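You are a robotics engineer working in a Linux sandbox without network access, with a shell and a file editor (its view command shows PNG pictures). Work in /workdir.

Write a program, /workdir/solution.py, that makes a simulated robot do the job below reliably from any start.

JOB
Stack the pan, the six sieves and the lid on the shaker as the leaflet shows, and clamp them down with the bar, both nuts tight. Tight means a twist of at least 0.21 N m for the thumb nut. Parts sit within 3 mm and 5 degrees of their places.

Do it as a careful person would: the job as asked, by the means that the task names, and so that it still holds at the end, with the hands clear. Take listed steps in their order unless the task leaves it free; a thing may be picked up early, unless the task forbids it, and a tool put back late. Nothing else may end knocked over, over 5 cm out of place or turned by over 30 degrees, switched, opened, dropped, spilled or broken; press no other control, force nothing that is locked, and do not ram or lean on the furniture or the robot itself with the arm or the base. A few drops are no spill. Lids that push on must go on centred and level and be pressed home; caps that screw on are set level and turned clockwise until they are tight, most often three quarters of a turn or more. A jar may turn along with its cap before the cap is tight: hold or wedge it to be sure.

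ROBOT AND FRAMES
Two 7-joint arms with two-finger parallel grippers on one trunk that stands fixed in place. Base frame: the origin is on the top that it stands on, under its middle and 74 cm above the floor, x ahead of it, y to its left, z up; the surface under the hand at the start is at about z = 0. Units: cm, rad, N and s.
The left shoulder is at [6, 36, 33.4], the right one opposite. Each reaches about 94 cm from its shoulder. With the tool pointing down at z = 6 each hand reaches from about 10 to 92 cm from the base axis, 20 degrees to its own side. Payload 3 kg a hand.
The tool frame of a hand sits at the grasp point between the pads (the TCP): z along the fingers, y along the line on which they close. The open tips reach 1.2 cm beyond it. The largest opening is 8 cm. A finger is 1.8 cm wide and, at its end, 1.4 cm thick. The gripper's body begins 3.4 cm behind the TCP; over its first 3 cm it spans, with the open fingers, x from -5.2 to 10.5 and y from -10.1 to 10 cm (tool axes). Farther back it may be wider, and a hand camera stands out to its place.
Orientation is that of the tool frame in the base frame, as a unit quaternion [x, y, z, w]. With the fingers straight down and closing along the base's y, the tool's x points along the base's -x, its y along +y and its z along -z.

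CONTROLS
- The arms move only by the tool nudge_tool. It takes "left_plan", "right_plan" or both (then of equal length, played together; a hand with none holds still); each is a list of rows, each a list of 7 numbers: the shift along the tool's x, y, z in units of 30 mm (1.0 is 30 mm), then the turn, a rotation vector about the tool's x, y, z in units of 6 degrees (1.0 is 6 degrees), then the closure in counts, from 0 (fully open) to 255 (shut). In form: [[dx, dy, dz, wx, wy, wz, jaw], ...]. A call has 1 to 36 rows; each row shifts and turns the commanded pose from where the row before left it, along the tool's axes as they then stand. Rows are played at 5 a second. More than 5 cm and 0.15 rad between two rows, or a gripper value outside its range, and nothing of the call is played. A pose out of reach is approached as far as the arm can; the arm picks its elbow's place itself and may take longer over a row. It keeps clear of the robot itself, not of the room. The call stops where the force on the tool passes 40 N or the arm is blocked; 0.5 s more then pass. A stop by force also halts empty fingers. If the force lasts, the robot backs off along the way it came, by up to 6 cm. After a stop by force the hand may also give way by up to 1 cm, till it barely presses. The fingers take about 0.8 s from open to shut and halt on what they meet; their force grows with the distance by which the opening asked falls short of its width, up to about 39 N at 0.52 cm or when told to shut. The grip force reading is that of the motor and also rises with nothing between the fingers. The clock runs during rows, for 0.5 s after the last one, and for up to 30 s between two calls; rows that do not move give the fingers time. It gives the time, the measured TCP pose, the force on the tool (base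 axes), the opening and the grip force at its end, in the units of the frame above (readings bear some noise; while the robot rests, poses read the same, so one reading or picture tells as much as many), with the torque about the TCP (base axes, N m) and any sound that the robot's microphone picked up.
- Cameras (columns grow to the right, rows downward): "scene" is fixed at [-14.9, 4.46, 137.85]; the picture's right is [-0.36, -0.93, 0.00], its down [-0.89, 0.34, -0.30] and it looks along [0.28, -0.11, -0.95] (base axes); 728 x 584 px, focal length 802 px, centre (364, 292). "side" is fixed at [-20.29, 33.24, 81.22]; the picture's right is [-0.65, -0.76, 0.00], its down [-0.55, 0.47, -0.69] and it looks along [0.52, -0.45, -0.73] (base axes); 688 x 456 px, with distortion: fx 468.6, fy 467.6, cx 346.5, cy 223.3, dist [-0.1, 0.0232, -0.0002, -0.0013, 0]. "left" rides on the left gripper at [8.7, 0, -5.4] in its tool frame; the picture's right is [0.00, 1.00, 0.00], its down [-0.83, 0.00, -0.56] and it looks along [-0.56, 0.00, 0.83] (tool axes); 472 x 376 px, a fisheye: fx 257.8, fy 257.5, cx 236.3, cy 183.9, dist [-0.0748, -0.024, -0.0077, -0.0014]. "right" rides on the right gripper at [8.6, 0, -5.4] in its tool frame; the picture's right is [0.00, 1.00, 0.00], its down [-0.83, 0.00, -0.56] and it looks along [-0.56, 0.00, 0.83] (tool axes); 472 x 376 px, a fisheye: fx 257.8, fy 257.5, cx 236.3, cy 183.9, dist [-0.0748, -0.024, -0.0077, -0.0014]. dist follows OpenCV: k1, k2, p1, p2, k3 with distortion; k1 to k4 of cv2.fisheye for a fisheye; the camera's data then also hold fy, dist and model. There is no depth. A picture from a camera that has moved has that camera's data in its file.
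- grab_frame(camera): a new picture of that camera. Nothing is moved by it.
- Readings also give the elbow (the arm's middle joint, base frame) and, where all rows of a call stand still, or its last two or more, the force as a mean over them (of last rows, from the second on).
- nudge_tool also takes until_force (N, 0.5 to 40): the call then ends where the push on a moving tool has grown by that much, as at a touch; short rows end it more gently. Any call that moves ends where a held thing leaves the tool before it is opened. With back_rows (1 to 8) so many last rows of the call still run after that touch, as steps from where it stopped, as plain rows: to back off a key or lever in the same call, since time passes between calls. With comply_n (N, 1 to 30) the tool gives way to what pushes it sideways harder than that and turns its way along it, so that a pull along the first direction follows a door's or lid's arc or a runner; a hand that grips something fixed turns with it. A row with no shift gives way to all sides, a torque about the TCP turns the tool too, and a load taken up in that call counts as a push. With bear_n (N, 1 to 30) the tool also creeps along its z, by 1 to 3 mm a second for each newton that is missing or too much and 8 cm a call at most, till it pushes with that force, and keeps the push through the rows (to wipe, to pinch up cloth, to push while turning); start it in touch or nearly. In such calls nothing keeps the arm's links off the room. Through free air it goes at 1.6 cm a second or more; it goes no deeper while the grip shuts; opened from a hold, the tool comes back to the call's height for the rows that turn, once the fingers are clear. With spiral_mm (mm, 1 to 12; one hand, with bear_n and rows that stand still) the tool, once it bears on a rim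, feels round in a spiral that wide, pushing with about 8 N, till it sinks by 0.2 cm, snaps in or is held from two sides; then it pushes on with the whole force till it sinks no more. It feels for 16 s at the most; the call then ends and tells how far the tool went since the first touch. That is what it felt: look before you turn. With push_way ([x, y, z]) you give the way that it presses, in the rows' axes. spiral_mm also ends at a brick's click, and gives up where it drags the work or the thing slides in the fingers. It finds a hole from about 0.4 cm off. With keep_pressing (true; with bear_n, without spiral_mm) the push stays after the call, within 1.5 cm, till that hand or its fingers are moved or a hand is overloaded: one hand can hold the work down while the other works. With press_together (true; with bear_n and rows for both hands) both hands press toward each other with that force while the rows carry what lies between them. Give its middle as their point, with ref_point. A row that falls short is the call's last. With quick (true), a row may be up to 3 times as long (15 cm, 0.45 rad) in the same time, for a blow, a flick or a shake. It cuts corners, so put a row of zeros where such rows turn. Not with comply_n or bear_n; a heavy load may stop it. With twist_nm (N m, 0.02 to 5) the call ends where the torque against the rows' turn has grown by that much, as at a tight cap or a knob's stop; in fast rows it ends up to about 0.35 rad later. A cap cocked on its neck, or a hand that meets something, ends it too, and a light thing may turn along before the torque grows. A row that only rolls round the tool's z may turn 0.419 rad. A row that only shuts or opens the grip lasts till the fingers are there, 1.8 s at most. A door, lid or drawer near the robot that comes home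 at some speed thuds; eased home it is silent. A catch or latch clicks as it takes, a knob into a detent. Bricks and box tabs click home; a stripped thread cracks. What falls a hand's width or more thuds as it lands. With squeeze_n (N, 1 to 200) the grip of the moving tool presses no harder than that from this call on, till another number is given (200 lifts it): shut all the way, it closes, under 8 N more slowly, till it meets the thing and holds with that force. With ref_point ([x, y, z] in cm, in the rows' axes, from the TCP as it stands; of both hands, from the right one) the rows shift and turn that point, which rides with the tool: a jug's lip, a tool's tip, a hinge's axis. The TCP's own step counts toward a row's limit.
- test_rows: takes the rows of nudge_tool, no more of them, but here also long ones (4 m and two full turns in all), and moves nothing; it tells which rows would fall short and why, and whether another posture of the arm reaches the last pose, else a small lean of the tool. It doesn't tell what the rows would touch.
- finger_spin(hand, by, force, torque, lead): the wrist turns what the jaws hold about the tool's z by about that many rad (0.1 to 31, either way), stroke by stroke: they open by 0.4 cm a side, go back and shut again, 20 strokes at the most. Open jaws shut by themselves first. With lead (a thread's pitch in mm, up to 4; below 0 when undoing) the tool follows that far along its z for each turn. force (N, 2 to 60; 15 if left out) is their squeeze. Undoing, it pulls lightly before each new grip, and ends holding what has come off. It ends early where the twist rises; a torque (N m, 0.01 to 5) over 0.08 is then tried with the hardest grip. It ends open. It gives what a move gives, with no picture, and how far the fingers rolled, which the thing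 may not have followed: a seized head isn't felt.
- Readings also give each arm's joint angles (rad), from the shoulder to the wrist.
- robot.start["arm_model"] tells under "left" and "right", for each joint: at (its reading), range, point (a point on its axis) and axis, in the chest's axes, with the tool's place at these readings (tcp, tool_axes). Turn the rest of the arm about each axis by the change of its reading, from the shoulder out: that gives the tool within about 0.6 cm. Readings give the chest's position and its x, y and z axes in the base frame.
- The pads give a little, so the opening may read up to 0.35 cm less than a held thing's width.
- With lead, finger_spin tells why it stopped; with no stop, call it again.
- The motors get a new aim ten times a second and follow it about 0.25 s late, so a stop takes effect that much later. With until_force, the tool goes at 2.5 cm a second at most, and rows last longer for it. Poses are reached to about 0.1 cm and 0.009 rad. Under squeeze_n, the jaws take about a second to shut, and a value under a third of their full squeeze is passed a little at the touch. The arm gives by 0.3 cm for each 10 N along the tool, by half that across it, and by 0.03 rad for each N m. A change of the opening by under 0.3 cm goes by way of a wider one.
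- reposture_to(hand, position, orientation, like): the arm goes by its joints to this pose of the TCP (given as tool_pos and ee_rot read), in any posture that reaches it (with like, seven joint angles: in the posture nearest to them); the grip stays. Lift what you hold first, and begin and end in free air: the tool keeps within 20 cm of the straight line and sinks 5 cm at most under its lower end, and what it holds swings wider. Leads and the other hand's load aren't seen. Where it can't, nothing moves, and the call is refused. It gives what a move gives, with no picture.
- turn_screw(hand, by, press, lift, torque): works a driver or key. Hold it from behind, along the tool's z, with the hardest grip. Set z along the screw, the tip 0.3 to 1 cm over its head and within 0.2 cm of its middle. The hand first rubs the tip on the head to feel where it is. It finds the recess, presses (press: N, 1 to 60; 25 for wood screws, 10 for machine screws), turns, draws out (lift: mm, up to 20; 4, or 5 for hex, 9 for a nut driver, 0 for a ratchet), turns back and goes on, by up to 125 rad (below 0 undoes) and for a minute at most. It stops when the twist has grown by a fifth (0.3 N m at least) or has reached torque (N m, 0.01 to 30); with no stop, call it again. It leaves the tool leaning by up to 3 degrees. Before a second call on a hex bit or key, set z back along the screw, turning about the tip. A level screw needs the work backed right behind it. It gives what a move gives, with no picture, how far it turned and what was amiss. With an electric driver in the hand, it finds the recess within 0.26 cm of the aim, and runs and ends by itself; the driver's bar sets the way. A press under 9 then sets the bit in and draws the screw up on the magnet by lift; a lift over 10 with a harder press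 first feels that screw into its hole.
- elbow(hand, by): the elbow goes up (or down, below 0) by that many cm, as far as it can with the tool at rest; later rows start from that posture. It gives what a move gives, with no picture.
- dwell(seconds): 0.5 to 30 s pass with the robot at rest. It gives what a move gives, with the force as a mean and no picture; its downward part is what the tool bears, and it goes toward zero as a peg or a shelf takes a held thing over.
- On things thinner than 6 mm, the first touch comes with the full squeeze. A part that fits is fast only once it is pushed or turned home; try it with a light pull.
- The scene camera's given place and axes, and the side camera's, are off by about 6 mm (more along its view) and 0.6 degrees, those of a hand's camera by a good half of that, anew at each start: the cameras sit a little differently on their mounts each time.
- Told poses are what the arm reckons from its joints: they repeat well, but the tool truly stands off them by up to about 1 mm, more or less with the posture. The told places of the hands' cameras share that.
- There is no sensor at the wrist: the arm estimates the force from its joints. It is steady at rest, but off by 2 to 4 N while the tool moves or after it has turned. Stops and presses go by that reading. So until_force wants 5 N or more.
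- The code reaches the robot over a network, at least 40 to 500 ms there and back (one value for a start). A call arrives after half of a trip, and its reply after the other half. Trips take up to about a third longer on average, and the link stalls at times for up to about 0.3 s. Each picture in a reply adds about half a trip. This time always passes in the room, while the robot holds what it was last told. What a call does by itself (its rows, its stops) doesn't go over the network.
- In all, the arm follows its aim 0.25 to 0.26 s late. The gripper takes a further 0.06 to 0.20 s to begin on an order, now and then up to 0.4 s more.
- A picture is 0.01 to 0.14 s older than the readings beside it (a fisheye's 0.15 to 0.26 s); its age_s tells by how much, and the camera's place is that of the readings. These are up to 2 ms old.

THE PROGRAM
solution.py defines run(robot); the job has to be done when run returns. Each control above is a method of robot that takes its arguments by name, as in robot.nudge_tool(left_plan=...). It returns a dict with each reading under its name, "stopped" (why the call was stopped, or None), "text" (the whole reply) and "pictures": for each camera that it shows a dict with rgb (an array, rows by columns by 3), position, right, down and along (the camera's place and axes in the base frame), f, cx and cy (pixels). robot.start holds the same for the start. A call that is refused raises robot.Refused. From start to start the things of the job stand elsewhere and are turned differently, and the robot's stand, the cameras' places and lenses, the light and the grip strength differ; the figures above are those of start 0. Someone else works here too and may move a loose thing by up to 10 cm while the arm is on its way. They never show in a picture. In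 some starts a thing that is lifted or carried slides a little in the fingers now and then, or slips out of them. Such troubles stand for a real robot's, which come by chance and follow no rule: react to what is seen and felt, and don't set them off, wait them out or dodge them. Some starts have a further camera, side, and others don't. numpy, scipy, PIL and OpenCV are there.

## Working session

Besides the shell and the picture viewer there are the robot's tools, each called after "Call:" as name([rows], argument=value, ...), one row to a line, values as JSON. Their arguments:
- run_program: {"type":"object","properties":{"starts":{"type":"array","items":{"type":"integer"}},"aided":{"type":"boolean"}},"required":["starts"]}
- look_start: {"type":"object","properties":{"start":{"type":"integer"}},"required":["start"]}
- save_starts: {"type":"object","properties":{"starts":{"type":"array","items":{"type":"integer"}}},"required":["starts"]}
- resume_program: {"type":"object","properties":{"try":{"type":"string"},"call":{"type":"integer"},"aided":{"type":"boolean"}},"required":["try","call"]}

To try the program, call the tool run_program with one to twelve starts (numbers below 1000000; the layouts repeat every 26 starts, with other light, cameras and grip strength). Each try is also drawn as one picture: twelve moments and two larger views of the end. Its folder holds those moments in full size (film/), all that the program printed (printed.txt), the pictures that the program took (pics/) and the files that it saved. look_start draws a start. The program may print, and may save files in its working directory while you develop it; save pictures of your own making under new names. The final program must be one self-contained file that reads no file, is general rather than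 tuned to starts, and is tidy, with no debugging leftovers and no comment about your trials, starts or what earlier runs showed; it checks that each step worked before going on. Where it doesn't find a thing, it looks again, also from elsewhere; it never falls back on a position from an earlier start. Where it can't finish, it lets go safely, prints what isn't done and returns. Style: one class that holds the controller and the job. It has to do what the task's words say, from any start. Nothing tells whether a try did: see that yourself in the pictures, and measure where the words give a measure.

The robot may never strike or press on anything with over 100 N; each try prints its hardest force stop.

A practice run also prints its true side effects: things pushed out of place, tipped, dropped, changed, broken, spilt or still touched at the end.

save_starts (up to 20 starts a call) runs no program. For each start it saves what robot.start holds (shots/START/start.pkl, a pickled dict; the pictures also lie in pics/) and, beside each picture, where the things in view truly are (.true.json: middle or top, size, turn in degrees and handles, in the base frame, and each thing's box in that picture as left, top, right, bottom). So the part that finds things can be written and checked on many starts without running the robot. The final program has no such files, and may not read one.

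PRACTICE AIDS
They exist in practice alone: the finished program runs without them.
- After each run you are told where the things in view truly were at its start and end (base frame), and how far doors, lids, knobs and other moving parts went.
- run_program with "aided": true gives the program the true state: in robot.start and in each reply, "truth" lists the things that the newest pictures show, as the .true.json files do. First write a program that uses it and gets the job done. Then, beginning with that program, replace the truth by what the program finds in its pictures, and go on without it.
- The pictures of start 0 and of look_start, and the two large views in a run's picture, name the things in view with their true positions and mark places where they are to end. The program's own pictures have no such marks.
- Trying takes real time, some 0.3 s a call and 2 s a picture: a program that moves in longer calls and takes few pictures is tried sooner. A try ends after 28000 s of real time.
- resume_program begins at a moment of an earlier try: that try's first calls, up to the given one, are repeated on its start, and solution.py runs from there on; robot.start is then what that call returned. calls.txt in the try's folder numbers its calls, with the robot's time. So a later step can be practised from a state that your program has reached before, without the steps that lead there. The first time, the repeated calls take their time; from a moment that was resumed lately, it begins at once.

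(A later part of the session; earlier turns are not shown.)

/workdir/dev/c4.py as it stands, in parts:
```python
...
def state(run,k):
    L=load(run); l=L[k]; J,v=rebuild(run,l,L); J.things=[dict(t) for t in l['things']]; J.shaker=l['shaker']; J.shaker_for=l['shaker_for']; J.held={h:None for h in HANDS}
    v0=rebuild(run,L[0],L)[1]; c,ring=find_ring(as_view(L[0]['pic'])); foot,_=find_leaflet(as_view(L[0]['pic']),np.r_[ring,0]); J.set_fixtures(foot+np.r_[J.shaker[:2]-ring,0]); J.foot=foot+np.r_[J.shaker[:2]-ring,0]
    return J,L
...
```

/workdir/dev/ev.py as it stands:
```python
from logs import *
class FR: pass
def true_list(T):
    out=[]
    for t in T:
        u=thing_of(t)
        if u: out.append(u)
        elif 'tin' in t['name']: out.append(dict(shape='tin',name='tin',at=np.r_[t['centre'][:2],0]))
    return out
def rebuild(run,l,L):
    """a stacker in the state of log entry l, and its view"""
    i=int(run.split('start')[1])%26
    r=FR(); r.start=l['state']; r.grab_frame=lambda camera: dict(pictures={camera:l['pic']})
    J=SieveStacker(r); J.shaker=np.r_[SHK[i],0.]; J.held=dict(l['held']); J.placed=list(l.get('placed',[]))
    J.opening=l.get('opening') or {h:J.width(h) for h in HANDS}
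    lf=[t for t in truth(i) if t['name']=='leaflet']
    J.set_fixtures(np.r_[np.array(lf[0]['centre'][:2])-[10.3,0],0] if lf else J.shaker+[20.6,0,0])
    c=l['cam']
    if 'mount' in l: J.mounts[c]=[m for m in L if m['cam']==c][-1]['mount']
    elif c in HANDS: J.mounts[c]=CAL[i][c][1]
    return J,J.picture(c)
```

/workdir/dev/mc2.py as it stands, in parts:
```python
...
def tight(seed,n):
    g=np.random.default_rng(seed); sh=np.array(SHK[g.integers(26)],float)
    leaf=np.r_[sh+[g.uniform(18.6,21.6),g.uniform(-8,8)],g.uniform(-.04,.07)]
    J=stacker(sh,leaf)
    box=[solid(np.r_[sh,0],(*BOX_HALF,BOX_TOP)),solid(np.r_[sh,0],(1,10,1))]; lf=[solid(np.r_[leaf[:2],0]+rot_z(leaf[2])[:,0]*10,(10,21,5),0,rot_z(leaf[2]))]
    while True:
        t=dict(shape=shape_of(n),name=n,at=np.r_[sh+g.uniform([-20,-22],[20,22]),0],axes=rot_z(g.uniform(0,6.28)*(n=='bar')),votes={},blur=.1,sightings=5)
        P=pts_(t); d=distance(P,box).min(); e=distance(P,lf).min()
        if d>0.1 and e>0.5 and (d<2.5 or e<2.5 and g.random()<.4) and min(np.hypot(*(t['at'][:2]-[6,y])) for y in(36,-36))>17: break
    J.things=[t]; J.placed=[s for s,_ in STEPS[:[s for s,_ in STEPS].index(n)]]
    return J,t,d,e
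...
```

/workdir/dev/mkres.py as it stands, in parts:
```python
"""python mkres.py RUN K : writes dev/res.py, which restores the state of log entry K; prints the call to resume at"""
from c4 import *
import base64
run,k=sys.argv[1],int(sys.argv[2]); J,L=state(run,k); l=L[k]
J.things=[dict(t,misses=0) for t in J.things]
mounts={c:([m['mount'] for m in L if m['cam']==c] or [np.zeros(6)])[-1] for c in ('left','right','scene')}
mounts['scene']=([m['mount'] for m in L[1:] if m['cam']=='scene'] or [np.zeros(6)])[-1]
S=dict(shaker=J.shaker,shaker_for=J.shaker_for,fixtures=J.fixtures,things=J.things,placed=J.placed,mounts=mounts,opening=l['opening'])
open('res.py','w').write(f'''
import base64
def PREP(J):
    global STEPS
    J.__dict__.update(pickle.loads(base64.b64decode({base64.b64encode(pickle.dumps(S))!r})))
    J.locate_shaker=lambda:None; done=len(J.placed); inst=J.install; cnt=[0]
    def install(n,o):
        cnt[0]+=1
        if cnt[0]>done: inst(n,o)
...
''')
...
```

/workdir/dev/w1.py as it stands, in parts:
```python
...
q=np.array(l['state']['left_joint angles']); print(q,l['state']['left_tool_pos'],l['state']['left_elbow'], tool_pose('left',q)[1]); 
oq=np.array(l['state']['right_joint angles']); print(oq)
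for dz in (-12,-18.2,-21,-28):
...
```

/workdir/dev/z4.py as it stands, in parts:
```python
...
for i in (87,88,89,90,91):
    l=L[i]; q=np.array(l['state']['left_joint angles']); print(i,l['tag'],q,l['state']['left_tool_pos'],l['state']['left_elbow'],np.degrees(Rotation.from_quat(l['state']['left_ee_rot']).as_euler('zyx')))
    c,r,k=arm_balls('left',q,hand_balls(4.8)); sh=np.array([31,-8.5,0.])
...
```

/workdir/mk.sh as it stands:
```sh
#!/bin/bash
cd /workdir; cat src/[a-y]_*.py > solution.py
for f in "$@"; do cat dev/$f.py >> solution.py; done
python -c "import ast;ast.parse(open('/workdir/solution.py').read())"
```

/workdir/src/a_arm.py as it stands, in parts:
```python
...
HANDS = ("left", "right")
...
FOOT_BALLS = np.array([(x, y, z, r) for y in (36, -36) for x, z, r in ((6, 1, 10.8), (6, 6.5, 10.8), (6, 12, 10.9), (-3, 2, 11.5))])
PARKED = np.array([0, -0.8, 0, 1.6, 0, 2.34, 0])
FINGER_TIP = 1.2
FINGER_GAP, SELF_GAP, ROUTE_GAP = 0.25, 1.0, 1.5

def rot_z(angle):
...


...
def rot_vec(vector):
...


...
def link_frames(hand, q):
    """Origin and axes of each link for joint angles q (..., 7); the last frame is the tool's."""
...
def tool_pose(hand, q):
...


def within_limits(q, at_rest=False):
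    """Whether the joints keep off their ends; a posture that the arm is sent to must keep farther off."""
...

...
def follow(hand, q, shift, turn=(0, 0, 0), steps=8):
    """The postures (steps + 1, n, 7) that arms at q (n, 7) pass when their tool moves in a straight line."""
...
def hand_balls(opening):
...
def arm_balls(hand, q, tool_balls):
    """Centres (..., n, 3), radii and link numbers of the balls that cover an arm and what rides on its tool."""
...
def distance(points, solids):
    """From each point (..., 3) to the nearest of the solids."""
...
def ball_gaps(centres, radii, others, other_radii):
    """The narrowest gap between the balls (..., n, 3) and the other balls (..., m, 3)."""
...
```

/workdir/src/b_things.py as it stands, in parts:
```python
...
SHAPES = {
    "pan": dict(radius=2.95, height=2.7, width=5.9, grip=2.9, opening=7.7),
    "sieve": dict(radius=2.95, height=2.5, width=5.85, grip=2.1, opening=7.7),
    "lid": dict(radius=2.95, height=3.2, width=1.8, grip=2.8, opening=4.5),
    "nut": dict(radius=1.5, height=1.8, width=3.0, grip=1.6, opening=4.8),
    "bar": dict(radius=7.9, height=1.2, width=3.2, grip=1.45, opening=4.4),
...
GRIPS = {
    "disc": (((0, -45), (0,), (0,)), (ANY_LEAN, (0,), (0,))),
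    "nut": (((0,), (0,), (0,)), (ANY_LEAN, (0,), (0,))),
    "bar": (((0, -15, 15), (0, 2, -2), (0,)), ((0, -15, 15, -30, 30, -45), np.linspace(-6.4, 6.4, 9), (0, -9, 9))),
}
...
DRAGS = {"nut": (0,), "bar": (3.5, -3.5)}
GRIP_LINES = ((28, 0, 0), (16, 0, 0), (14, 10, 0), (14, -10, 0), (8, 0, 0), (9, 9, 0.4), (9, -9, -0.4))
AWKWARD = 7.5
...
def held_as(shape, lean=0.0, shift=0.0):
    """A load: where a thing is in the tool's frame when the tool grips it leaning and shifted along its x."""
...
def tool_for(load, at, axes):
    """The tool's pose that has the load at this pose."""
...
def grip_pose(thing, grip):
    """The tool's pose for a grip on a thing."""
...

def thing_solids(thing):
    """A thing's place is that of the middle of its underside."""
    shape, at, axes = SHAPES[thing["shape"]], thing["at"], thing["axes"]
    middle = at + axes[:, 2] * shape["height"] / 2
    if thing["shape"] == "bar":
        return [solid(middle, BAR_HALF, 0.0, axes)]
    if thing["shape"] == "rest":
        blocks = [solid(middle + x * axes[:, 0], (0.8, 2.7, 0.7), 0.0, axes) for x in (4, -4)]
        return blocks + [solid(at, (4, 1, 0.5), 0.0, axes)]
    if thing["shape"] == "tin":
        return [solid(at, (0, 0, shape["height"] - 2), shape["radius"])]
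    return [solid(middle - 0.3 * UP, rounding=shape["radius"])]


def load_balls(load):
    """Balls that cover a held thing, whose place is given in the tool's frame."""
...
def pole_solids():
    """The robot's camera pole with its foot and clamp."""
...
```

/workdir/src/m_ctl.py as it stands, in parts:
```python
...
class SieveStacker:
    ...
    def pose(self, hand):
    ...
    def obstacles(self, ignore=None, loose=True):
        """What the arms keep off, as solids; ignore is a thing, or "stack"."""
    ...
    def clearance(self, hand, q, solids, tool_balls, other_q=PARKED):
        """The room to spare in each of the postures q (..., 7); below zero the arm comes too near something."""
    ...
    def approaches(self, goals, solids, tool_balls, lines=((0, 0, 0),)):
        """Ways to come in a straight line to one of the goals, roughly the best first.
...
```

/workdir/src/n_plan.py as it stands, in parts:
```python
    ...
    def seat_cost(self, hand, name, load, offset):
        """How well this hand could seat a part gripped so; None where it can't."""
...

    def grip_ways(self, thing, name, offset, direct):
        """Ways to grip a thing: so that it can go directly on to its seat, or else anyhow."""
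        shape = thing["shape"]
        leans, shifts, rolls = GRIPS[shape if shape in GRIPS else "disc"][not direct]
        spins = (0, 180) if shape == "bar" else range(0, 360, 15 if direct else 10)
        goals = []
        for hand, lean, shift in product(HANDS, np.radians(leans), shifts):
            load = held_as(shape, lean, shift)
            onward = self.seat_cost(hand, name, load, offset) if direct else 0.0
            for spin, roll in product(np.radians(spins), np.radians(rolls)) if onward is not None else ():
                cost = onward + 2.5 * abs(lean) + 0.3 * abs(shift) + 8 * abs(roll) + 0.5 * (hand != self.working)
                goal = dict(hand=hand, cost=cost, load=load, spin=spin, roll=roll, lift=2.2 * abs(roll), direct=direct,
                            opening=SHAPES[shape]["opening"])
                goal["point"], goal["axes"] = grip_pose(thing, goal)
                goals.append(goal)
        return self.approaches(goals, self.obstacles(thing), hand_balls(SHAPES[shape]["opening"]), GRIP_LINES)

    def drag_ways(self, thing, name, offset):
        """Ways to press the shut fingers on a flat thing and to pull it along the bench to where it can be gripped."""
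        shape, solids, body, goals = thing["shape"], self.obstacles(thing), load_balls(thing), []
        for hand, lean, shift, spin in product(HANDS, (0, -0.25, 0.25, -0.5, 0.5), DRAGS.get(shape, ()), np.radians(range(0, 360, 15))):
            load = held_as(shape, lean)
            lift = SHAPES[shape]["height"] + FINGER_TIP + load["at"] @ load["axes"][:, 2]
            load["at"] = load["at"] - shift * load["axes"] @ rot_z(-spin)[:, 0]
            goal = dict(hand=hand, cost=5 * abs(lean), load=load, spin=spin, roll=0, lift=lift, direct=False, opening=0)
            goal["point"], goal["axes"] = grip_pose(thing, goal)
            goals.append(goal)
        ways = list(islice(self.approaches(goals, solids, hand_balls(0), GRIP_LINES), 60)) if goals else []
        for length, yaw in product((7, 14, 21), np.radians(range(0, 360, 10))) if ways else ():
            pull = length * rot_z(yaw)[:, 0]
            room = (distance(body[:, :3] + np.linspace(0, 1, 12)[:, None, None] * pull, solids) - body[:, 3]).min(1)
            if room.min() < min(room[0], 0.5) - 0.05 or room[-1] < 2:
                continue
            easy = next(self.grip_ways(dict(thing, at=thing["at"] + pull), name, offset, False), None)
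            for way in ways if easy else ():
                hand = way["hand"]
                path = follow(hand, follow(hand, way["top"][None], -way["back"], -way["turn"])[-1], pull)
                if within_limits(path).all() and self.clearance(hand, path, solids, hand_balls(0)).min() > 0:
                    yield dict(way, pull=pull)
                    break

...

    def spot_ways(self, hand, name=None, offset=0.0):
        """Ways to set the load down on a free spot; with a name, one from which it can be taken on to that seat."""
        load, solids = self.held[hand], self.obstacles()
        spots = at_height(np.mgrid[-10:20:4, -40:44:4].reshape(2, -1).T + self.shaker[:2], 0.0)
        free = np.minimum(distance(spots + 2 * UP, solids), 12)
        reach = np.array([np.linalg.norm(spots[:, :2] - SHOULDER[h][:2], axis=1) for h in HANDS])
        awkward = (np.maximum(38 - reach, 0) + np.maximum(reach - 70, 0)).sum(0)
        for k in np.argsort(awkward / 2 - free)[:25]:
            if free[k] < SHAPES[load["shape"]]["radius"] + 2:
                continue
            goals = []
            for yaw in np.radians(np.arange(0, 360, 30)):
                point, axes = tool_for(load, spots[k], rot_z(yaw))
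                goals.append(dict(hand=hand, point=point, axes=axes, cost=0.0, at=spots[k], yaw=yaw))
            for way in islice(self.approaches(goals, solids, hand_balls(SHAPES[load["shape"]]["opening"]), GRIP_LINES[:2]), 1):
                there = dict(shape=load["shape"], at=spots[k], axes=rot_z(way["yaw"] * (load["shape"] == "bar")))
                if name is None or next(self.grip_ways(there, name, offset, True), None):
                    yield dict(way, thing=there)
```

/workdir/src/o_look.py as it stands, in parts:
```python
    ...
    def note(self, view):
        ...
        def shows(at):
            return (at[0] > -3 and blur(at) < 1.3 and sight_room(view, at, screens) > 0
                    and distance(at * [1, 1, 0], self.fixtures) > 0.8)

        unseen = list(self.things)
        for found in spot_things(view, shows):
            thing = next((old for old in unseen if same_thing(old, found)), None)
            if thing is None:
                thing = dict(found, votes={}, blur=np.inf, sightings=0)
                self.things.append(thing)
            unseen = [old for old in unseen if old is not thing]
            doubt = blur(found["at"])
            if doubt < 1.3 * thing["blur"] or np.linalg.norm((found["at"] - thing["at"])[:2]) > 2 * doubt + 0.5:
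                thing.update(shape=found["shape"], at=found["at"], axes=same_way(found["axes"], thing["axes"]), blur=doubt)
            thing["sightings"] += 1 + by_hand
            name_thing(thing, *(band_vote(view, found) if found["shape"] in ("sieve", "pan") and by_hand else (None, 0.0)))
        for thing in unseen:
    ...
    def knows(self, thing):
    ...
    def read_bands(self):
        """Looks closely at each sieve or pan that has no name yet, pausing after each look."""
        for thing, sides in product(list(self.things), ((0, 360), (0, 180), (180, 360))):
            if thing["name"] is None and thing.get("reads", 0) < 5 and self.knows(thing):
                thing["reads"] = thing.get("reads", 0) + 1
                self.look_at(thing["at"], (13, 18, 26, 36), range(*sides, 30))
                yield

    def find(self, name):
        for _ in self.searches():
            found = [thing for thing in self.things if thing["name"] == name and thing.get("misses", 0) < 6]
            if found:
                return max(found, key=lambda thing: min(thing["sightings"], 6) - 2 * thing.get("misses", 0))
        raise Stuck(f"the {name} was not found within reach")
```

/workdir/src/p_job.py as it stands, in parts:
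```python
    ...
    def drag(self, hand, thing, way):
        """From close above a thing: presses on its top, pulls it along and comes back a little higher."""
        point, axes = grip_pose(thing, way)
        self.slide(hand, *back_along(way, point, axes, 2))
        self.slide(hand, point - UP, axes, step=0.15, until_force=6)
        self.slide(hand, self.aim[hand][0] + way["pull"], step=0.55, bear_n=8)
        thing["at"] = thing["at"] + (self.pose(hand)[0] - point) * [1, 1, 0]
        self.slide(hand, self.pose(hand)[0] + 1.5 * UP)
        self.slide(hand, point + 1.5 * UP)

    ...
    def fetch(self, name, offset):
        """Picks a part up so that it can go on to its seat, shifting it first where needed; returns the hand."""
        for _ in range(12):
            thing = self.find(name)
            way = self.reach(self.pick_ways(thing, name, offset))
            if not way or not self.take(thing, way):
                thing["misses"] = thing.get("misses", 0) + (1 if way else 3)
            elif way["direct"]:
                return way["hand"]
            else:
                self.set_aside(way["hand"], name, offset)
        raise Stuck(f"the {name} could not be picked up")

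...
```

```bash
cd /workdir; python - <<'E'
def sub(f,a,b):
    s=open(f).read(); assert s.count(a)==1,(f,a,s.count(a)); open(f,'w').write(s.replace(a,b))
s=open('src/n_plan.py').read()
a=s.index('    def grip_ways('); b=s.index('    def spot_ways(')
s=s[:a]+'''    def grip_ways(self, thing, name, offset, direct):
        """Ways to grip a thing: so that it can go directly on to its seat, or else anyhow."""
        shape = thing["shape"]
        leans, shifts, rolls = GRIPS[shape if shape in GRIPS else "disc"][not direct]
        spins = (0, 180) if shape == "bar" else range(0, 360, 15 if direct else 10)
        opening, goals = SHAPES[shape]["opening"], []
        for hand, lean, shift, roll in product(HANDS, np.radians(leans), shifts, np.radians(rolls)):
            load = held_as(shape, lean, shift)
            lift = max(0.05 - finger_height(load, roll, opening), 0)
            onward = self.seat_cost(hand, name, load, offset) if direct else 0.0
            if onward is not None and lift < 0.55:
                cost = onward + 2.5 * abs(lean) + 0.3 * abs(shift) + 8 * abs(roll) + 0.5 * (hand != self.working)
                grip = dict(hand=hand, cost=cost, load=load, roll=roll, lift=lift, opening=opening, direct=direct)
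                goals += [grip_goal(thing, dict(grip, spin=spin)) for spin in np.radians(spins)]
        return self.approaches(goals, self.obstacles(thing), hand_balls(opening), GRIP_LINES)

    def drag_ways(self, thing, name, offset):
        """Ways to press the shut fingers on a flat thing and to pull it along the bench to where it can be gripped."""
        shape, solids, body, goals = thing["shape"], self.obstacles(thing), load_balls(thing), []
        if shape not in DRAGS or thing["at"][2] > 0.35:
            return
        for hand, lean, shift, spin in product(HANDS, (0, -0.25, 0.25, -0.5, 0.5), DRAGS[shape], np.radians(range(0, 360, 15))):
            load = held_as(shape, lean)
            load["at"] -= shift * load["axes"] @ rot_z(-spin)[:, 0]
            goals.append(grip_goal(thing, dict(hand=hand, cost=5 * abs(lean), load=load, spin=spin, roll=0, opening=0,
                                               lift=SHAPES[shape]["height"] - finger_height(load, 0, 0))))
        ways = list(islice(self.approaches(goals, solids, hand_balls(0), GRIP_LINES), 60))
        for direct, length, yaw in product((True, False) if ways else (), (7, 14, 21), np.radians(range(0, 360, 10))):
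            pull = length * rot_z(yaw)[:, 0]
            room = (distance(body[:, :3] + np.linspace(0, 1, 12)[:, None, None] * pull, solids) - body[:, 3]).min(1)
            if (room.min() > min(room[0], 0.5) - 0.05 and room[-1] > 2
                    and next(self.grip_ways(dict(thing, at=thing["at"] + pull), name, offset, direct), None)):
                for way in ways:
                    hand = way["hand"]
                    path = follow(hand, follow(hand, way["top"][None], -way["back"], -way["turn"])[-1], pull)
                    if within_limits(path).all() and self.clearance(hand, path, solids, hand_balls(0)).min() > 0:
                        yield dict(way, pull=pull)
                        break

    def pick_ways(self, thing, name, offset):
        """An awkward direct grip gives way to lifting the thing to a better spot; where grips fail, it is dragged."""
        drags = self.drag_ways(thing, name, offset)
        if thing["misses"] > 2:
            yield from islice(drags, 2)
        first = list(islice(self.grip_ways(thing, name, offset, True), 4))
        easy = [way for way in first if way["cost"] < AWKWARD or thing.get("shifted")]
        yield from chain(easy, islice(self.grip_ways(thing, name, offset, False), 4), first[len(easy):], drags)

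'''+s[b:]
open('src/n_plan.py','w').write(s)
sub('src/b_things.py','''def thing_solids(thing):''','''def grip_goal(thing, grip):
    point, axes = grip_pose(thing, grip)
    return dict(grip, point=point, axes=axes)


def finger_height(load, roll, opening):
    """How far the lowest corner of the fingers lies over the underside of a thing that they are to grip."""
    point, axes = tool_for(load, np.zeros(3), rot_vec([roll, 0, 0]))
    return point[2] - abs(axes[2]) @ (FINGER + [0, opening / 2, 0])


def thing_solids(thing):''')
sub('src/a_arm.py','FINGER_TIP = 1.2\n','# A finger\'s half width, its thickness and how far it reaches beyond the TCP.\nFINGER = np.array([0.9, 1.4, 1.2])\n')
sub('src/o_look.py','votes={}, blur=np.inf, sightings=0)','votes={}, blur=np.inf, sightings=0, reads=0, misses=0)')
sub('src/o_look.py','''thing.get("reads", 0) < 5 and self.knows(thing):
                thing["reads"] = thing.get("reads", 0) + 1''','''thing["reads"] < 5 and self.knows(thing):
                thing["reads"] += 1''')
sub('src/o_look.py','thing.get("misses", 0) < 6]','thing["misses"] < 6]')
sub('src/o_look.py','2 * thing.get("misses", 0))','2 * thing["misses"])')
sub('src/p_job.py','''thing["misses"] = thing.get("misses", 0) + (1 if way else 3)''','''thing["misses"] += 1 if way else 3''')
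sub('src/p_job.py','''        thing["at"] = thing["at"] + (self.pose(hand)[0] - point) * [1, 1, 0]
''','''        thing.update(at=thing["at"] + (self.pose(hand)[0] - point) * [1, 1, 0], misses=0, shifted=True)
''')
E
cd dev; sed -i "s/votes={},blur=.1,sightings=5/votes={},blur=.1,sightings=5,misses=0,reads=0/" mc.py mc2.py; sed -i "s/dict(t,misses=0)/dict(t,misses=0,reads=0)/" mkres.py; OMP_NUM_THREADS=1 OPENBLAS_NUM_THREADS=1 timeout 570 python mc2.py 100 nut bar; python mkres.py 030_start18 63; cd ..; ./mk.sh w res
```

```text
nut 0 fail 6 drag of 100 12
bar 0 fail 11 drag of 100 35
272 searches ['pan', 'purple', 'blue', 'green', 'yellow', 'orange', 'red', 'lid'] {'left': None, 'right': None}
```

Call:
resume_program(try="030_start18", call=272, aided=true)

```text
start 18: the program ran to its end; ended at 970 s after 109 calls; force stops 0; side effects: none; picture: runs/034_start18/film.png
truly, at the start (base frame, cm): catch pan middle [21.3, -1.7, 1.4], turned -115.0 degrees; purple sieve middle [29.3, 35.8, 1.3], turned -97.0 degrees; blue sieve middle [16.4, 19.5, 1.3], turned -149.0 degrees; green sieve middle [20.6, -11.4, 1.3], turned 75.0 degrees; yellow sieve middle [50.8, 49.4, 1.3], turned -85.0 degrees; orange sieve middle [27.3, 50.5, 1.3], turned 129.0 degrees; red sieve middle [35.0, 1.7, 1.3], turned 34.0 degrees; sieve lid middle [37.9, -10.1, 1.6], turned -44.0 degrees; clamp bar middle [43.5, 15.9, 0.6], turned -77.0 degrees; thumb nut middle [48.6, -17.6, 0.9], turned 62.0 degrees; thumb nut middle [25.1, -21.8, 0.9], turned -19.0 degrees; leaflet middle [61.2, 16.2, 13.3], turned -86.0 degrees; iron powder tin middle [65.0, -28.5, 4.5], turned -96.0 degrees; bar rest middle [43.0, 40.0, 0.7], turned -90.0 degrees
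truly, at the end (base frame, cm): catch pan middle [31.0, 16.5, 6.8], turned 137.0 degrees; purple sieve middle [31.0, 16.5, 8.9], turned -178.0 degrees; blue sieve middle [30.9, 16.6, 10.9], turned -81.0 degrees; green sieve middle [30.9, 16.6, 12.9], turned 22.0 degrees; yellow sieve middle [31.0, 16.5, 14.9], turned 161.0 degrees; orange sieve middle [31.0, 16.5, 16.9], turned 72.0 degrees; red sieve middle [31.0, 16.6, 18.9], turned 13.0 degrees; sieve lid middle [30.9, 16.6, 21.1], turned -5.0 degrees; clamp bar middle [31.0, 16.5, 21.5], turned -90.0 degrees; thumb nut middle [31.0, 22.7, 23.0], turned 74.0 degrees; thumb nut middle [31.0, 10.3, 23.0], turned -7.0 degrees
DRAG bar 9 [43.51 16.04  0.04] [ -0. -14.   0.] [43.6   2.2   0.04] lean -0.25
NOTAKE bar 11; NUT True [17, 17, 5] [0.5]
NUT True [20, 20, 1] [0.5]
The stack is built and clamped.
clock 970 calls 109 pics 14 cpu 15
```

```bash
cd /workdir/dev; python mkres.py 030_start17 55; cd ..; ./mk.sh w res; grep -c drag_ways solution.py
```

```text
280 searches ['pan', 'purple', 'blue', 'green', 'yellow', 'orange', 'red', 'lid', 'bar', 'nut'] {'left': None, 'right': None}
2
```

Call:
resume_program(try="030_start17", call=279, aided=true)

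```text
start 17: the program ran to its end; ended at 1046 s after 74 calls; force stops 3, the hardest at 47 N; side effects: none; picture: runs/035_start17/film.png
truly, at the start (base frame, cm): catch pan middle [36.9, -33.2, 1.4], turned 106.0 degrees; purple sieve middle [34.9, 12.5, 1.3], turned 34.0 degrees; blue sieve middle [16.9, 24.2, 1.3], turned 37.0 degrees; green sieve middle [17.3, -23.1, 1.3], turned 15.0 degrees; yellow sieve middle [35.5, 32.8, 1.3], turned -126.0 degrees; orange sieve middle [14.0, 9.2, 1.3], turned -7.0 degrees; red sieve middle [44.2, -11.6, 1.3], turned -98.0 degrees; sieve lid middle [15.5, -6.9, 1.6], turned -111.0 degrees; clamp bar middle [51.9, 27.2, 0.6], turned 7.0 degrees; thumb nut middle [33.4, -14.2, 0.9], turned -112.0 degrees; thumb nut middle [50.1, -30.8, 0.9], turned -120.0 degrees; leaflet middle [59.2, -4.6, 13.3], turned -91.0 degrees
truly, at the end (base frame, cm): catch pan middle [31.1, -3.5, 6.9], turned 145.0 degrees; purple sieve middle [31.1, -3.5, 9.0], turned 28.0 degrees; blue sieve middle [31.1, -3.5, 11.0], turned 71.0 degrees; green sieve middle [31.1, -3.4, 13.0], turned 40.0 degrees; yellow sieve middle [35.5, 32.8, 1.3], turned -126.0 degrees; orange sieve middle [14.0, 9.2, 1.3], turned -7.0 degrees; red sieve middle [44.2, -11.6, 1.3], turned -98.0 degrees; sieve lid middle [31.1, -3.5, 15.2], turned -27.0 degrees; clamp bar middle [31.0, -3.4, 21.5], turned -90.0 degrees; thumb nut middle [31.0, -9.7, 23.0], turned -28.0 degrees; thumb nut middle [31.0, 2.7, 23.0], turned -122.0 degrees
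DRAG nut 10 [ 33.33 -14.11   0.  ] [-3.5  -6.06  0.  ] [ 29.72 -19.71   0.  ] lean 0.5
LIMIT 12
NOTAKE nut 12; STOP stopped (right hand): the force on the tool passed its limit at 47 N (the readings are fro 14 repos [37.15, -23.78, 1.67]
STOP stopped (right hand): the force on the tool passed its limit at 41 N (the readings are fro 15 repos [37.57, -24.35, 1.65]
STOP stopped (right hand): the force on the tool passed its limit at 44 N (the readings are fro 16 repos [37.5, -25.18, 1.56]
NOTAKE nut 21; ASIDE nut 30
NUT True [19, 19, 7] [0.5]
The stack is built and clamped.
clock 1046 calls 74 pics 10 cpu 18
```

```bash
cd /workdir; cut -c1-240 runs/035_start17/moves.txt | head -50; echo ------; cat runs/030_start17/printed.txt; grep -n "FIND\|TAKE\|INSPECT\|TOUCH\|LOAD" runs/030_start17/moves.txt | cut -c1-210
```

```text
FIND nut nut[ 33.5 -14.1] {} 0
1 repos r [43.41, -31.9, 24.55] w 4.22 F [1.4, -0.6, -0.1] t700 dt700.0 dq0.05  
2 repos r [33.43, -14.16, 31.24] w 4.22 F [-0.2, -0.9, 0.8] t703 dt3.1 dq0.04  
REACH fetch ('right', array([ 33.45, -14.14,   3.28]), 'lean', 29, None, array([ 0.,  0., 28.]), np.float64(7.2)) cpu 1.3
3 PIC 0 right take
   note + ['orange[14.   9.2]', 'yellow[35.5 32.7]'] - []
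4 nudge r [33.43, -14.23, 10.25] w 0.0 F [1.2, -0.6, 2.9] t708 dt4.4  
5 PIC 1 right examine
   note + ['red[ 44.1 -11.3]'] - []
EXAMINE True nut[ 33.3 -14.1] [ 33.33 -14.11   0.  ] TRUE-fit [ 0.07 -0.09  0.  ] tilt 0
6 nudge r [33.36, -14.17, 5.24] w 0.0 F [0.8, -1.3, 2.9] t711 dt3.3  
7 nudge r [33.3, -14.1, 3.32] w 0.0 F [-0.4, 0.9, 0.3] t715 dt4.0 stopped in row 15 (right hand): the force on the tool changed by as much as was asked; the 
8 nudge r [29.72, -19.71, 2.64] w 0.0 F [1.3, 1.9, -1.1] t718 dt3.5  
9 nudge r [29.74, -19.77, 4.12] w 0.0 F [-0.7, 1.5, -2.9] t720 dt2.2  
10 nudge r [33.31, -14.25, 4.72] w 0.0 F [-1.0, 1.5, -1.6] t723 dt2.1  
!! DRAG nut 10 [ 33.33 -14.11   0.  ] [-3.5  -6.06  0.  ] [ 29.72 -19.71   0.  ] lean 0.5
11 nudge r [33.35, -14.11, 10.29] w 0.0 F [0.1, 1.1, -2.4] t725 dt2.7  
12 nudge r [33.39, -14.14, 12.32] w 0.0 F [-0.9, 0.7, -2.7] t727 dt1.9  ["right hand out of reach, approached as far as the arm can: row 1 (row 1: the arm would meet the robot's body; short by 1.0 cm and 0.0 rad)"]
!! LIMIT 12
TAKE nut False
!! NOTAKE nut
FIND nut nut[ 29.7 -19.7] {} 1
13 repos r [38.29, -22.78, 2.34] w 0.0 F [-0.6, 1.2, -2.1] t730 dt3.3 dq0.05  
14 repos r [37.15, -23.78, 1.67] w 0.0 F [0.1, 1.5, 1.1] t732 dt1.5 dq0.48 stopped (right hand): the force on the tool passed its limit at 47 N (the readings are fro ['stopped (right hand): the force on the tool passed its limit at 47 N (th
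!! STOP stopped (right hand): the force on the tool passed its limit at 47 N (the readings are fro 14 repos [37.15, -23.78, 1.67]
15 repos r [37.57, -24.35, 1.65] w 0.0 F [-1.7, -0.3, 1.7] t733 dt1.4 dq1.11 stopped (right hand): the force on the tool passed its limit at 41 N (the readings are fro ['stopped (right hand): the force on the tool passed its limit at 41 N (
!! STOP stopped (right hand): the force on the tool passed its limit at 41 N (the readings are fro 15 repos [37.57, -24.35, 1.65]
16 repos r [37.5, -25.18, 1.56] w 0.0 F [-1.1, 0.5, 1.2] t736 dt2.3 dq0.68 stopped (right hand): the force on the tool passed its limit at 44 N (the readings are fro ['stopped (right hand): the force on the tool passed its limit at 44 N (th
!! STOP stopped (right hand): the force on the tool passed its limit at 44 N (the readings are fro 16 repos [37.5, -25.18, 1.56]
17 repos r [52.73, -46.19, 35.26] w 0.0 F [-0.4, 0.8, -3.6] t740 dt4.0 dq0.09  
18 repos r [19.69, -35.97, 73.36] w 0.0 F [0.1, 1.1, -3.5] t742 dt2.4 dq0.00  
19 repos l [49.61, 12.13, 48.52] w 4.39 F [-0.9, 1.9, -1.4] t746 dt3.4 dq0.02  
20 repos l [29.7, -19.71, 31.14] w 4.39 F [-0.4, -0.2, -1.6] t749 dt3.1 dq0.08  
REACH fetch ('left', array([ 29.72, -19.71,   3.19]), 'lean', 14, None, array([ 0.,  0., 28.]), np.float64(3.2)) cpu 3.4
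21 PIC 2 left take
   note + ['nut[ 31.4 -16.7]'] - ['nut[ 29.7 -19.7]']
TAKE nut False
!! NOTAKE nut
FIND nut nut[ 31.4 -16.7] {} 0
22 repos l [31.42, -16.69, 29.56] w 4.39 F [-2.2, 0.1, 0.1] t754 dt4.9 dq0.02  
REACH fetch ('left', array([ 31.39, -16.66,   1.6 ]), 'lean', 30, False, array([ 0.,  0., 28.]), np.float64(3.3)) cpu 0.3
23 PIC 3 left take
   note + [] - []
24 nudge l [31.38, -16.74, 8.59] w 4.79 F [-1.5, 0.0, -0.7] t758 dt4.4  
25 PIC 4 left examine
   note + [] - []
EXAMINE True nut[ 31.4 -16.6] [ 31.39 -16.64   0.  ] TRUE-fit [ 0.01 -0.06  0.  ] tilt 0
26 nudge l [31.38, -16.65, 5.07] w 4.79 F [-0.8, 0.1, 0.3] t762 dt3.7  
27 nudge l [31.35, -16.71, 1.61] w 4.79 F [-1.6, -0.6, 1.1] t764 dt2.2  
28 nudge l [31.35, -16.71, 1.62] w 2.92 F [-1.8, -1.1, 0.8] t765 dt1.6  
------
NOTAKE blue 87; NUT True [17, 17, 4] [0.5]
NOREACH fetch 278
NOREACH fetch 278
Stopped: the nut was not found within reach. Not done: nut.
clock 818 calls 314 pics 70 cpu 103
62:FIND pan pan[ 37.1 -33. ] {None: np.float64(0.0), 'pan': np.float64(0.8576802966095041)} None
76:TAKE pan True
81:LOAD match 0.49 slid [0. 0. 0.] [0. 0. 0.] TRUE-fit [ 0.  -0.1 -0. ] tilt 0
86:TOUCH True [ 0.01 -0.02  0.01]
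91:INSPECT pan 0.13 (array([ 0.03, -0.02,  0.02]), 'tilt', np.float64(0.4), 'match', 0.67) TRUE-fit [ 0.02 -0.12  0.05] tilt 0
93:FIND purple purple[34.7 12.5] {None: np.float64(0.0), 'purple': np.float64(0.7558056141273551)} None
108:TAKE purple True
113:LOAD match 0.67 slid [0. 0. 0.] [0. 0. 0.] TRUE-fit [ 0.06  0.04 -0.02] tilt 0
118:TOUCH True [ 0.09 -0.03  0.01]
123:INSPECT purple 0.26 (array([ 0.06, -0.07, -0.02]), 'tilt', np.float64(0.4), 'match', 0.64) TRUE-fit [0.12 0.02 0.05] tilt 0
125:FIND blue blue[16.8 24. ] {None: np.float64(0.0), 'blue': np.float64(0.9831934583952093)} None
140:TAKE blue False
141:!! NOTAKE blue
142:FIND blue blue[21.5 21.3] {'blue': 0.8333333333333334} None
157:TAKE blue True
162:LOAD match 0.75 slid [0. 0. 0.] [0. 0. 0.] TRUE-fit [ 0.01 -0.16 -0.06] tilt 0
167:TOUCH True [ 0.05  0.05 -0.03]
172:INSPECT blue 0.14 (array([ 0.05, -0.  , -0.04]), 'tilt', np.float64(0.3), 'match', 0.72) TRUE-fit [ 0.02 -0.07  0.05] tilt 0
174:FIND green green[ 17.4 -23.1] {None: np.float64(0.0), 'green': np.float64(0.9635238995584448)} None
190:TAKE green True
195:LOAD match 0.62 slid [0. 0. 0.] [0. 0. 0.] TRUE-fit [ 0.06  0.08 -0.04] tilt 0
200:TOUCH True [ 0.   -0.04 -0.02]
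205:INSPECT green 0.07 (array([ 0.02, -0.02,  0.02]), 'tilt', np.float64(0.2), 'match', 0.68) TRUE-fit [0.1  0.09 0.05] tilt 0
207:FIND yellow yellow[35.6 33. ] {None: np.float64(0.0), 'yellow': np.float64(0.9994609168732665)} None
224:TAKE yellow True
230:LOAD match 0.65 slid [0. 0. 0.] [0. 0. 0.] TRUE-fit [ 0.02 -0.09 -0.01] tilt 0
235:TOUCH True [0.01 0.04 0.01]
240:INSPECT yellow 0.22 (array([ 0.06,  0.05, -0.03]), 'tilt', np.float64(0.2), 'match', 0.82) TRUE-fit [ 0.06 -0.02  0.05] tilt 0
242:FIND orange orange[14.1  9. ] {None: np.float64(0.0), 'orange': np.float64(0.9992202777737209)} None
256:TAKE orange True
261:LOAD match 0.64 slid [-0.   0.  -0.1] [-0.    0.34 -0.  ] TRUE-fit [-0.01 -0.13  0.  ] tilt 0
266:TOUCH True [0.02 0.07 0.08]
271:INSPECT orange 0.19 (array([ 0.04,  0.05, -0.03]), 'tilt', np.float64(0.2), 'match', 0.83) TRUE-fit [ 0.04 -0.06 -0.05] tilt 0
273:FIND red red[ 44.2 -11.6] {None: np.float64(0.0), 'red': np.float64(0.9999004732581457)} None
289:TAKE red True
296:LOAD match 0.69 slid [0. 0. 0.] [0. 0. 0.] TRUE-fit [-0.04 -0.15  0.04] tilt 0
301:TOUCH True [ 0.05  0.04 -0.04]
306:INSPECT red 0.12 (array([ 0.04, -0.01, -0.06]), 'tilt', np.float64(0.0), 'match', 0.81) TRUE-fit [ 0.04 -0.06 -0.05] tilt 0
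308:FIND lid lid[15.6 -6.9] {} None
324:TAKE lid True
329:LOAD match 0.48 slid [0. 0. 0.] [0. 0. 0.] TRUE-fit [0.01 0.06 0.  ] tilt 0
334:TOUCH True [ 0.04 -0.06 -0.06]
339:INSPECT lid 0.27 (array([-0.01,  0.07,  0.06]), 'tilt', np.float64(0.8), 'match', 0.77) TRUE-fit [ 0.02  0.07 -0.  ] tilt 0
341:FIND bar bar[51.9 27.3] {} None
355:TAKE bar True
360:LOAD match 0.75 slid [0. 0. 0.] [0. 0. 0.] TRUE-fit [ 0.04  0.02 -0.05] tilt 1
365:TOUCH True [ 0.02 -0.01  0.04]
370:INSPECT bar 0.19 (array([-0.  , -0.07, -0.03]), 'tilt', np.float64(0.3), 'match', 0.68) TRUE-fit [0.06 0.03 0.05] tilt 0
372:FIND nut nut[ 50.1 -30.7] {} None
388:TAKE nut True
393:LOAD match 0.68 slid [0. 0. 0.] [0. 0. 0.] TRUE-fit [ 0.07 -0.08  0.01] tilt 0
398:TOUCH True [0.01 0.04 0.02]
421:INSPECT nut 1.26 (array([-0.28, -0.34, -0.02]), 'tilt', np.float64(0.8), 'match', 0.53) TRUE-fit [ 0.04 -0.01 -0.8 ] tilt 0
423:FIND nut nut[ 33.5 -14.1] {} None
426:FIND nut nut[ 33.5 -14.1] {} 3
```

View /workdir/runs/035_start17/film.png

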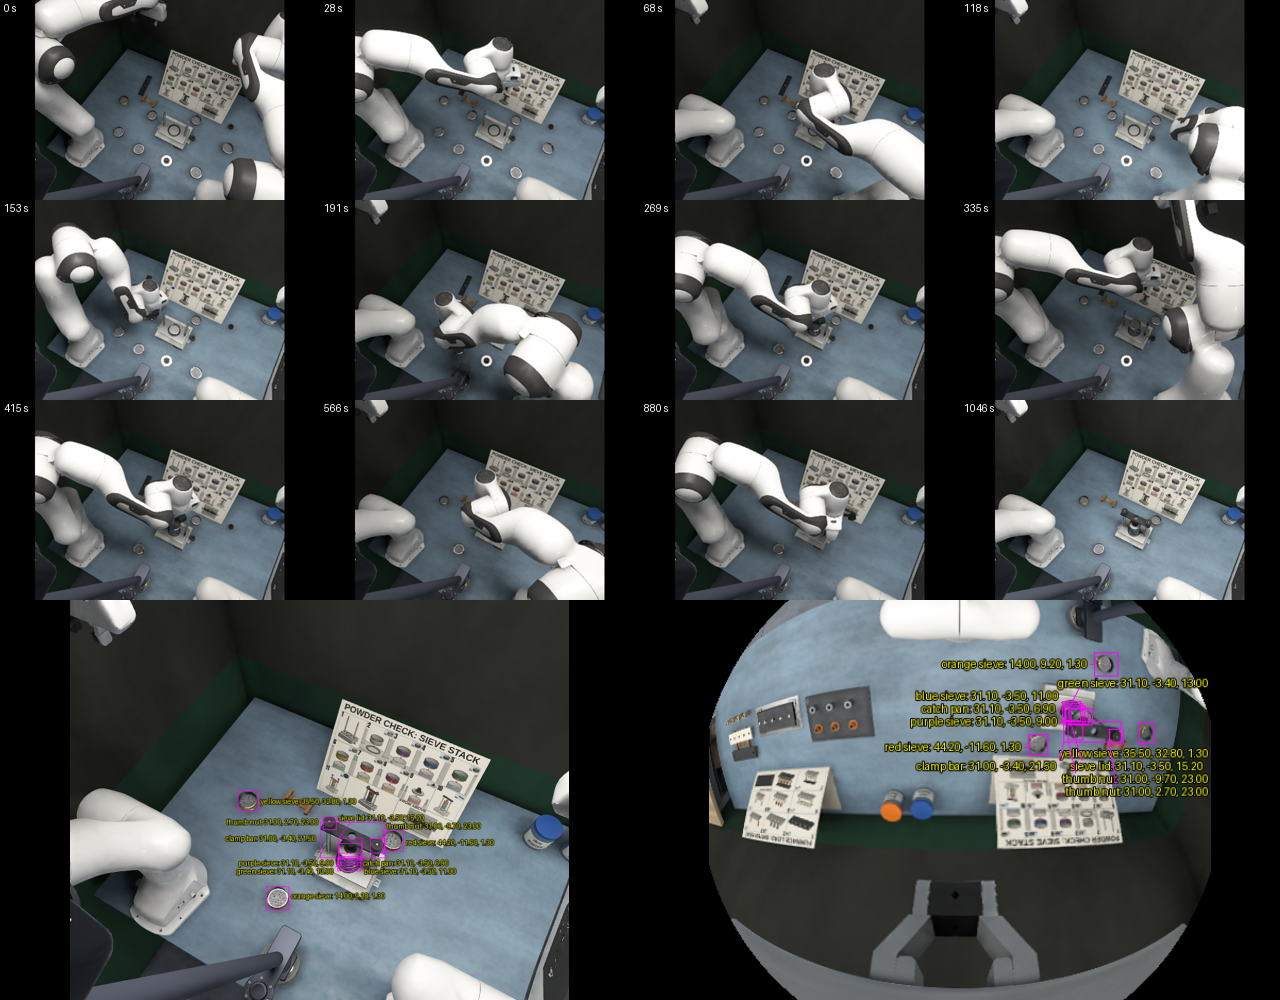

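View /workdir/runs/030_start17/film.png

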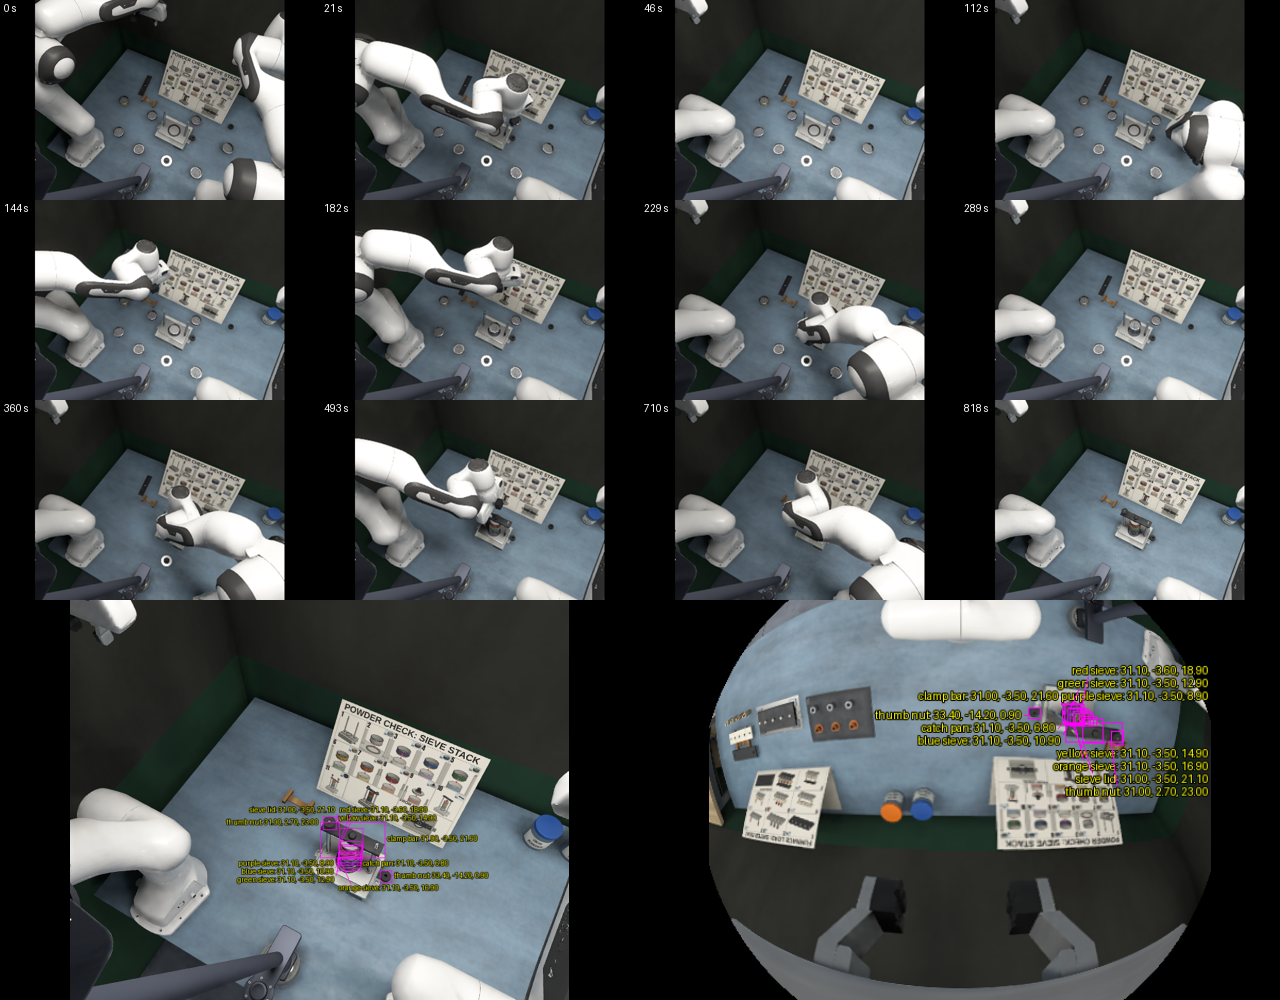

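```bash
cd /workdir/dev; cat > c8.py <<'E'
from c4 import *
J,L0=state('030_start17',55); L=load('035_start17')
for k in (0,1):
    q=np.array(L[k]['state']['right_joint angles']); print(k,q,tool_pose('right',q)[0],L[k]['state']['right_elbow'],L[k]['state']['left_joint angles'])
q=np.array(L[1]['state']['right_joint angles'])[None]
def rep(q,tag):
    c,r,link=arm_balls('right',q,hand_balls(0))
    pole=distance(c,pole_solids())-r
    far,near=link>=5,link<2
    print(tag,q,'pole',[round(float(pole[link==j].min()),1) for j in range(7)],'foot',[round(float(ball_gaps(c[link==j],r[link==j],FOOT_BALLS[:,:3],FOOT_BALLS[:,3])),1) for j in range(3,7)],'self',round(float(ball_gaps(c[far],r[far],c[near],r[near])),1),'elbow',link_frames('right',q)[3][0])
rep(q[0],'examine')
for sh in ((0,0,-7),(-3.5,-6,0),(0,0,1.5),(3.5,6,0),(0,0,5.5),(0,0,2),(0,0,8),(0,0,11)):
    q=follow('right',q,sh)[-1]; rep(q[0],sh)
E
python c8.py; grep -h "LIMIT\|STOP" ../runs/0{22,24,29,30}_*/printed.txt | cut -c1-200; echo; grep -h " repos " ../runs/0{22,24,29,30}_*/moves.txt | python -c "
import sys,re
z=sorted(float(re.search(r'\[[^,]+,[^,]+, ([^\]]+)\]',l).group(1)) for l in sys.stdin); print(len(z),z[:25])"
```

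```text
0 [-1.68  1.14  2.13  2.8  -0.55  0.96 -0.81] [ 33.44 -14.18  31.23] [10.12, -63.49, 50.59] [0.003, -0.801, 0.0, 1.6, -0.002, 2.34, 0.002]
1 [-1.18  0.67  1.28  2.89 -0.79  0.2  -0.98] [ 33.37 -14.2   10.22] [21.49, -52.79, 56.7] [0.003, -0.801, 0.002, 1.6, -0.002, 2.339, 0.002]
examine [-1.18  0.67  1.28  2.89 -0.79  0.2  -0.98] pole [28.7, 29.1, 45.3, 51.7, 29.0, 31.4, 23.3] foot [28.7, 10.9, 11.5, 13.1] self 5.4 elbow [ 21.51 -52.79  56.73]
(0, 0, -7) [-0.66  0.66  0.76  2.81 -0.85 -0.07 -0.98] pole [28.7, 25.6, 43.7, 50.9, 25.6, 28.5, 22.8] foot [27.3, 7.1, 8.2, 12.4] self 9.9 elbow [ 28.56 -46.46  54.57]
(-3.5, -6, 0) [-0.87  0.61  0.71  2.94 -0.95 -0.08 -1.1 ] pole [28.7, 26.9, 44.1, 52.3, 27.9, 30.7, 24.9] foot [26.2, 2.9, 3.7, 6.2] self 5.8 elbow [ 25.13 -50.22  55.73]
(0, 0, 1.5) [-1.03  0.6   0.86  2.97 -0.95 -0.   -1.09] pole [28.7, 28.0, 44.4, 52.6, 28.5, 31.2, 24.9] foot [26.5, 3.7, 4.5, 6.2] self 4.2 elbow [ 22.9  -51.93  56.36]
(3.5, 6, 0) [-0.77  0.65  0.86  2.83 -0.86 -0.01 -0.97] pole [28.7, 26.3, 44.0, 51.2, 26.3, 29.1, 22.8] foot [27.6, 7.8, 8.8, 12.4] self 8.7 elbow [ 27.15 -47.93  55.24]
(0, 0, 5.5) [-1.18  0.67  1.28  2.89 -0.8   0.2  -0.97] pole [28.7, 29.1, 45.3, 51.8, 29.0, 31.4, 23.3] foot [28.7, 10.9, 11.5, 13.1] self 5.4 elbow [ 21.52 -52.89  56.65]
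(0, 0, 2) [-1.31  0.7   1.41  2.91 -0.78  0.28 -0.97] pole [28.7, 29.6, 45.9, 52.0, 30.2, 32.4, 23.7] foot [28.9, 12.1, 12.6, 13.7] self 4.9 elbow [ 19.49 -54.56  56.65]
(0, 0, 8) [-1.62  0.91  1.82  2.91 -0.68  0.6  -0.92] pole [27.3, 29.6, 48.2, 53.0, 32.1, 35.7, 26.9] foot [29.8, 17.7, 18.0, 16.3] self 5.6 elbow [ 12.94 -59.94  54.5 ]
(0, 0, 11) [-1.7   1.12  2.14  2.81 -0.51  0.95 -0.85] pole [26.7, 29.6, 50.2, 54.3, 33.9, 37.6, 32.1] foot [29.4, 26.5, 26.6, 22.5] self 10.9 elbow [  9.58 -63.1   51.28]
STOP 63 nudge_tool stopped in row 4 (right hand): the held thing left the tool; the commanded pose is now the
STOP 153 nudge_tool stopped in row 3 (right hand): the held thing left the tool; the commanded pose is now the
STOP 191 nudge_tool stopped in row 4 (left hand): the held thing left the tool; the commanded pose is now the 
STOP 346 nudge_tool stopped in row 2 (left hand): the force on the tool passed its limit at 40 N (the readings
STOP 348 nudge_tool stopped in row 1 (left hand): the held thing left the tool; the commanded pose is now the 
NOTAKE red 170; STOP stopped in row 3 (right hand): the torque grew by the amount asked; the commanded pose is  265 nudge [25.93, 12.76, 23.74]
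STOP stopped in row 8 (right hand): the torque grew by the amount asked; the commanded pose is  293 nudge [26.03, 0.38, 23.72]
STOP stopped in row 10 (right hand): the torque grew by the amount asked; the commanded pose is 286 nudge [30.99, 22.76, 23.73]
STOP stopped in row 6 (left hand): the torque grew by the amount asked; the commanded pose is n 320 nudge [31.01, 10.23, 23.76]
STOP stopped in row 10 (right hand): the torque grew by the amount asked; the commanded pose is 281 nudge [31.03, -2.34, 23.72]
STOP stopped in row 3 (right hand): the torque grew by the amount asked; the commanded pose is  319 nudge [31.09, -14.77, 23.73]
STOP stopped in row 6 (left hand): the torque grew by the amount asked; the commanded pose is n 278 nudge [31.04, 2.63, 23.77]
STOP stopped in row 4 (left hand): the torque grew by the amount asked; the commanded pose is n 306 nudge [30.94, -9.76, 23.72]
STOP stopped in row 3 (left hand): the torque grew by the amount asked; the commanded pose is n 265 nudge [31.02, 2.64, 23.69]
STOP stopped in row 8 (left hand): the torque grew by the amount asked; the commanded pose is n 293 nudge [31.01, -9.69, 23.71]
STOP stopped in row 8 (right hand): the torque grew by the amount asked; the commanded pose is  304 nudge [31.01, 2.7, 23.63]
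STOP stopped in row 14 (left hand): the torque grew by the amount asked; the commanded pose is  335 nudge [31.02, -9.67, 23.73]

1898 [10.08, 10.38, 10.71, 10.75, 11.06, 11.08, 11.1, 11.12, 11.12, 11.12, 11.12, 11.14, 11.91, 12.14, 12.95, 12.96, 12.98, 13.01, 13.07, 13.98, 13.98, 14.27, 14.3, 14.36, 15.25]
```

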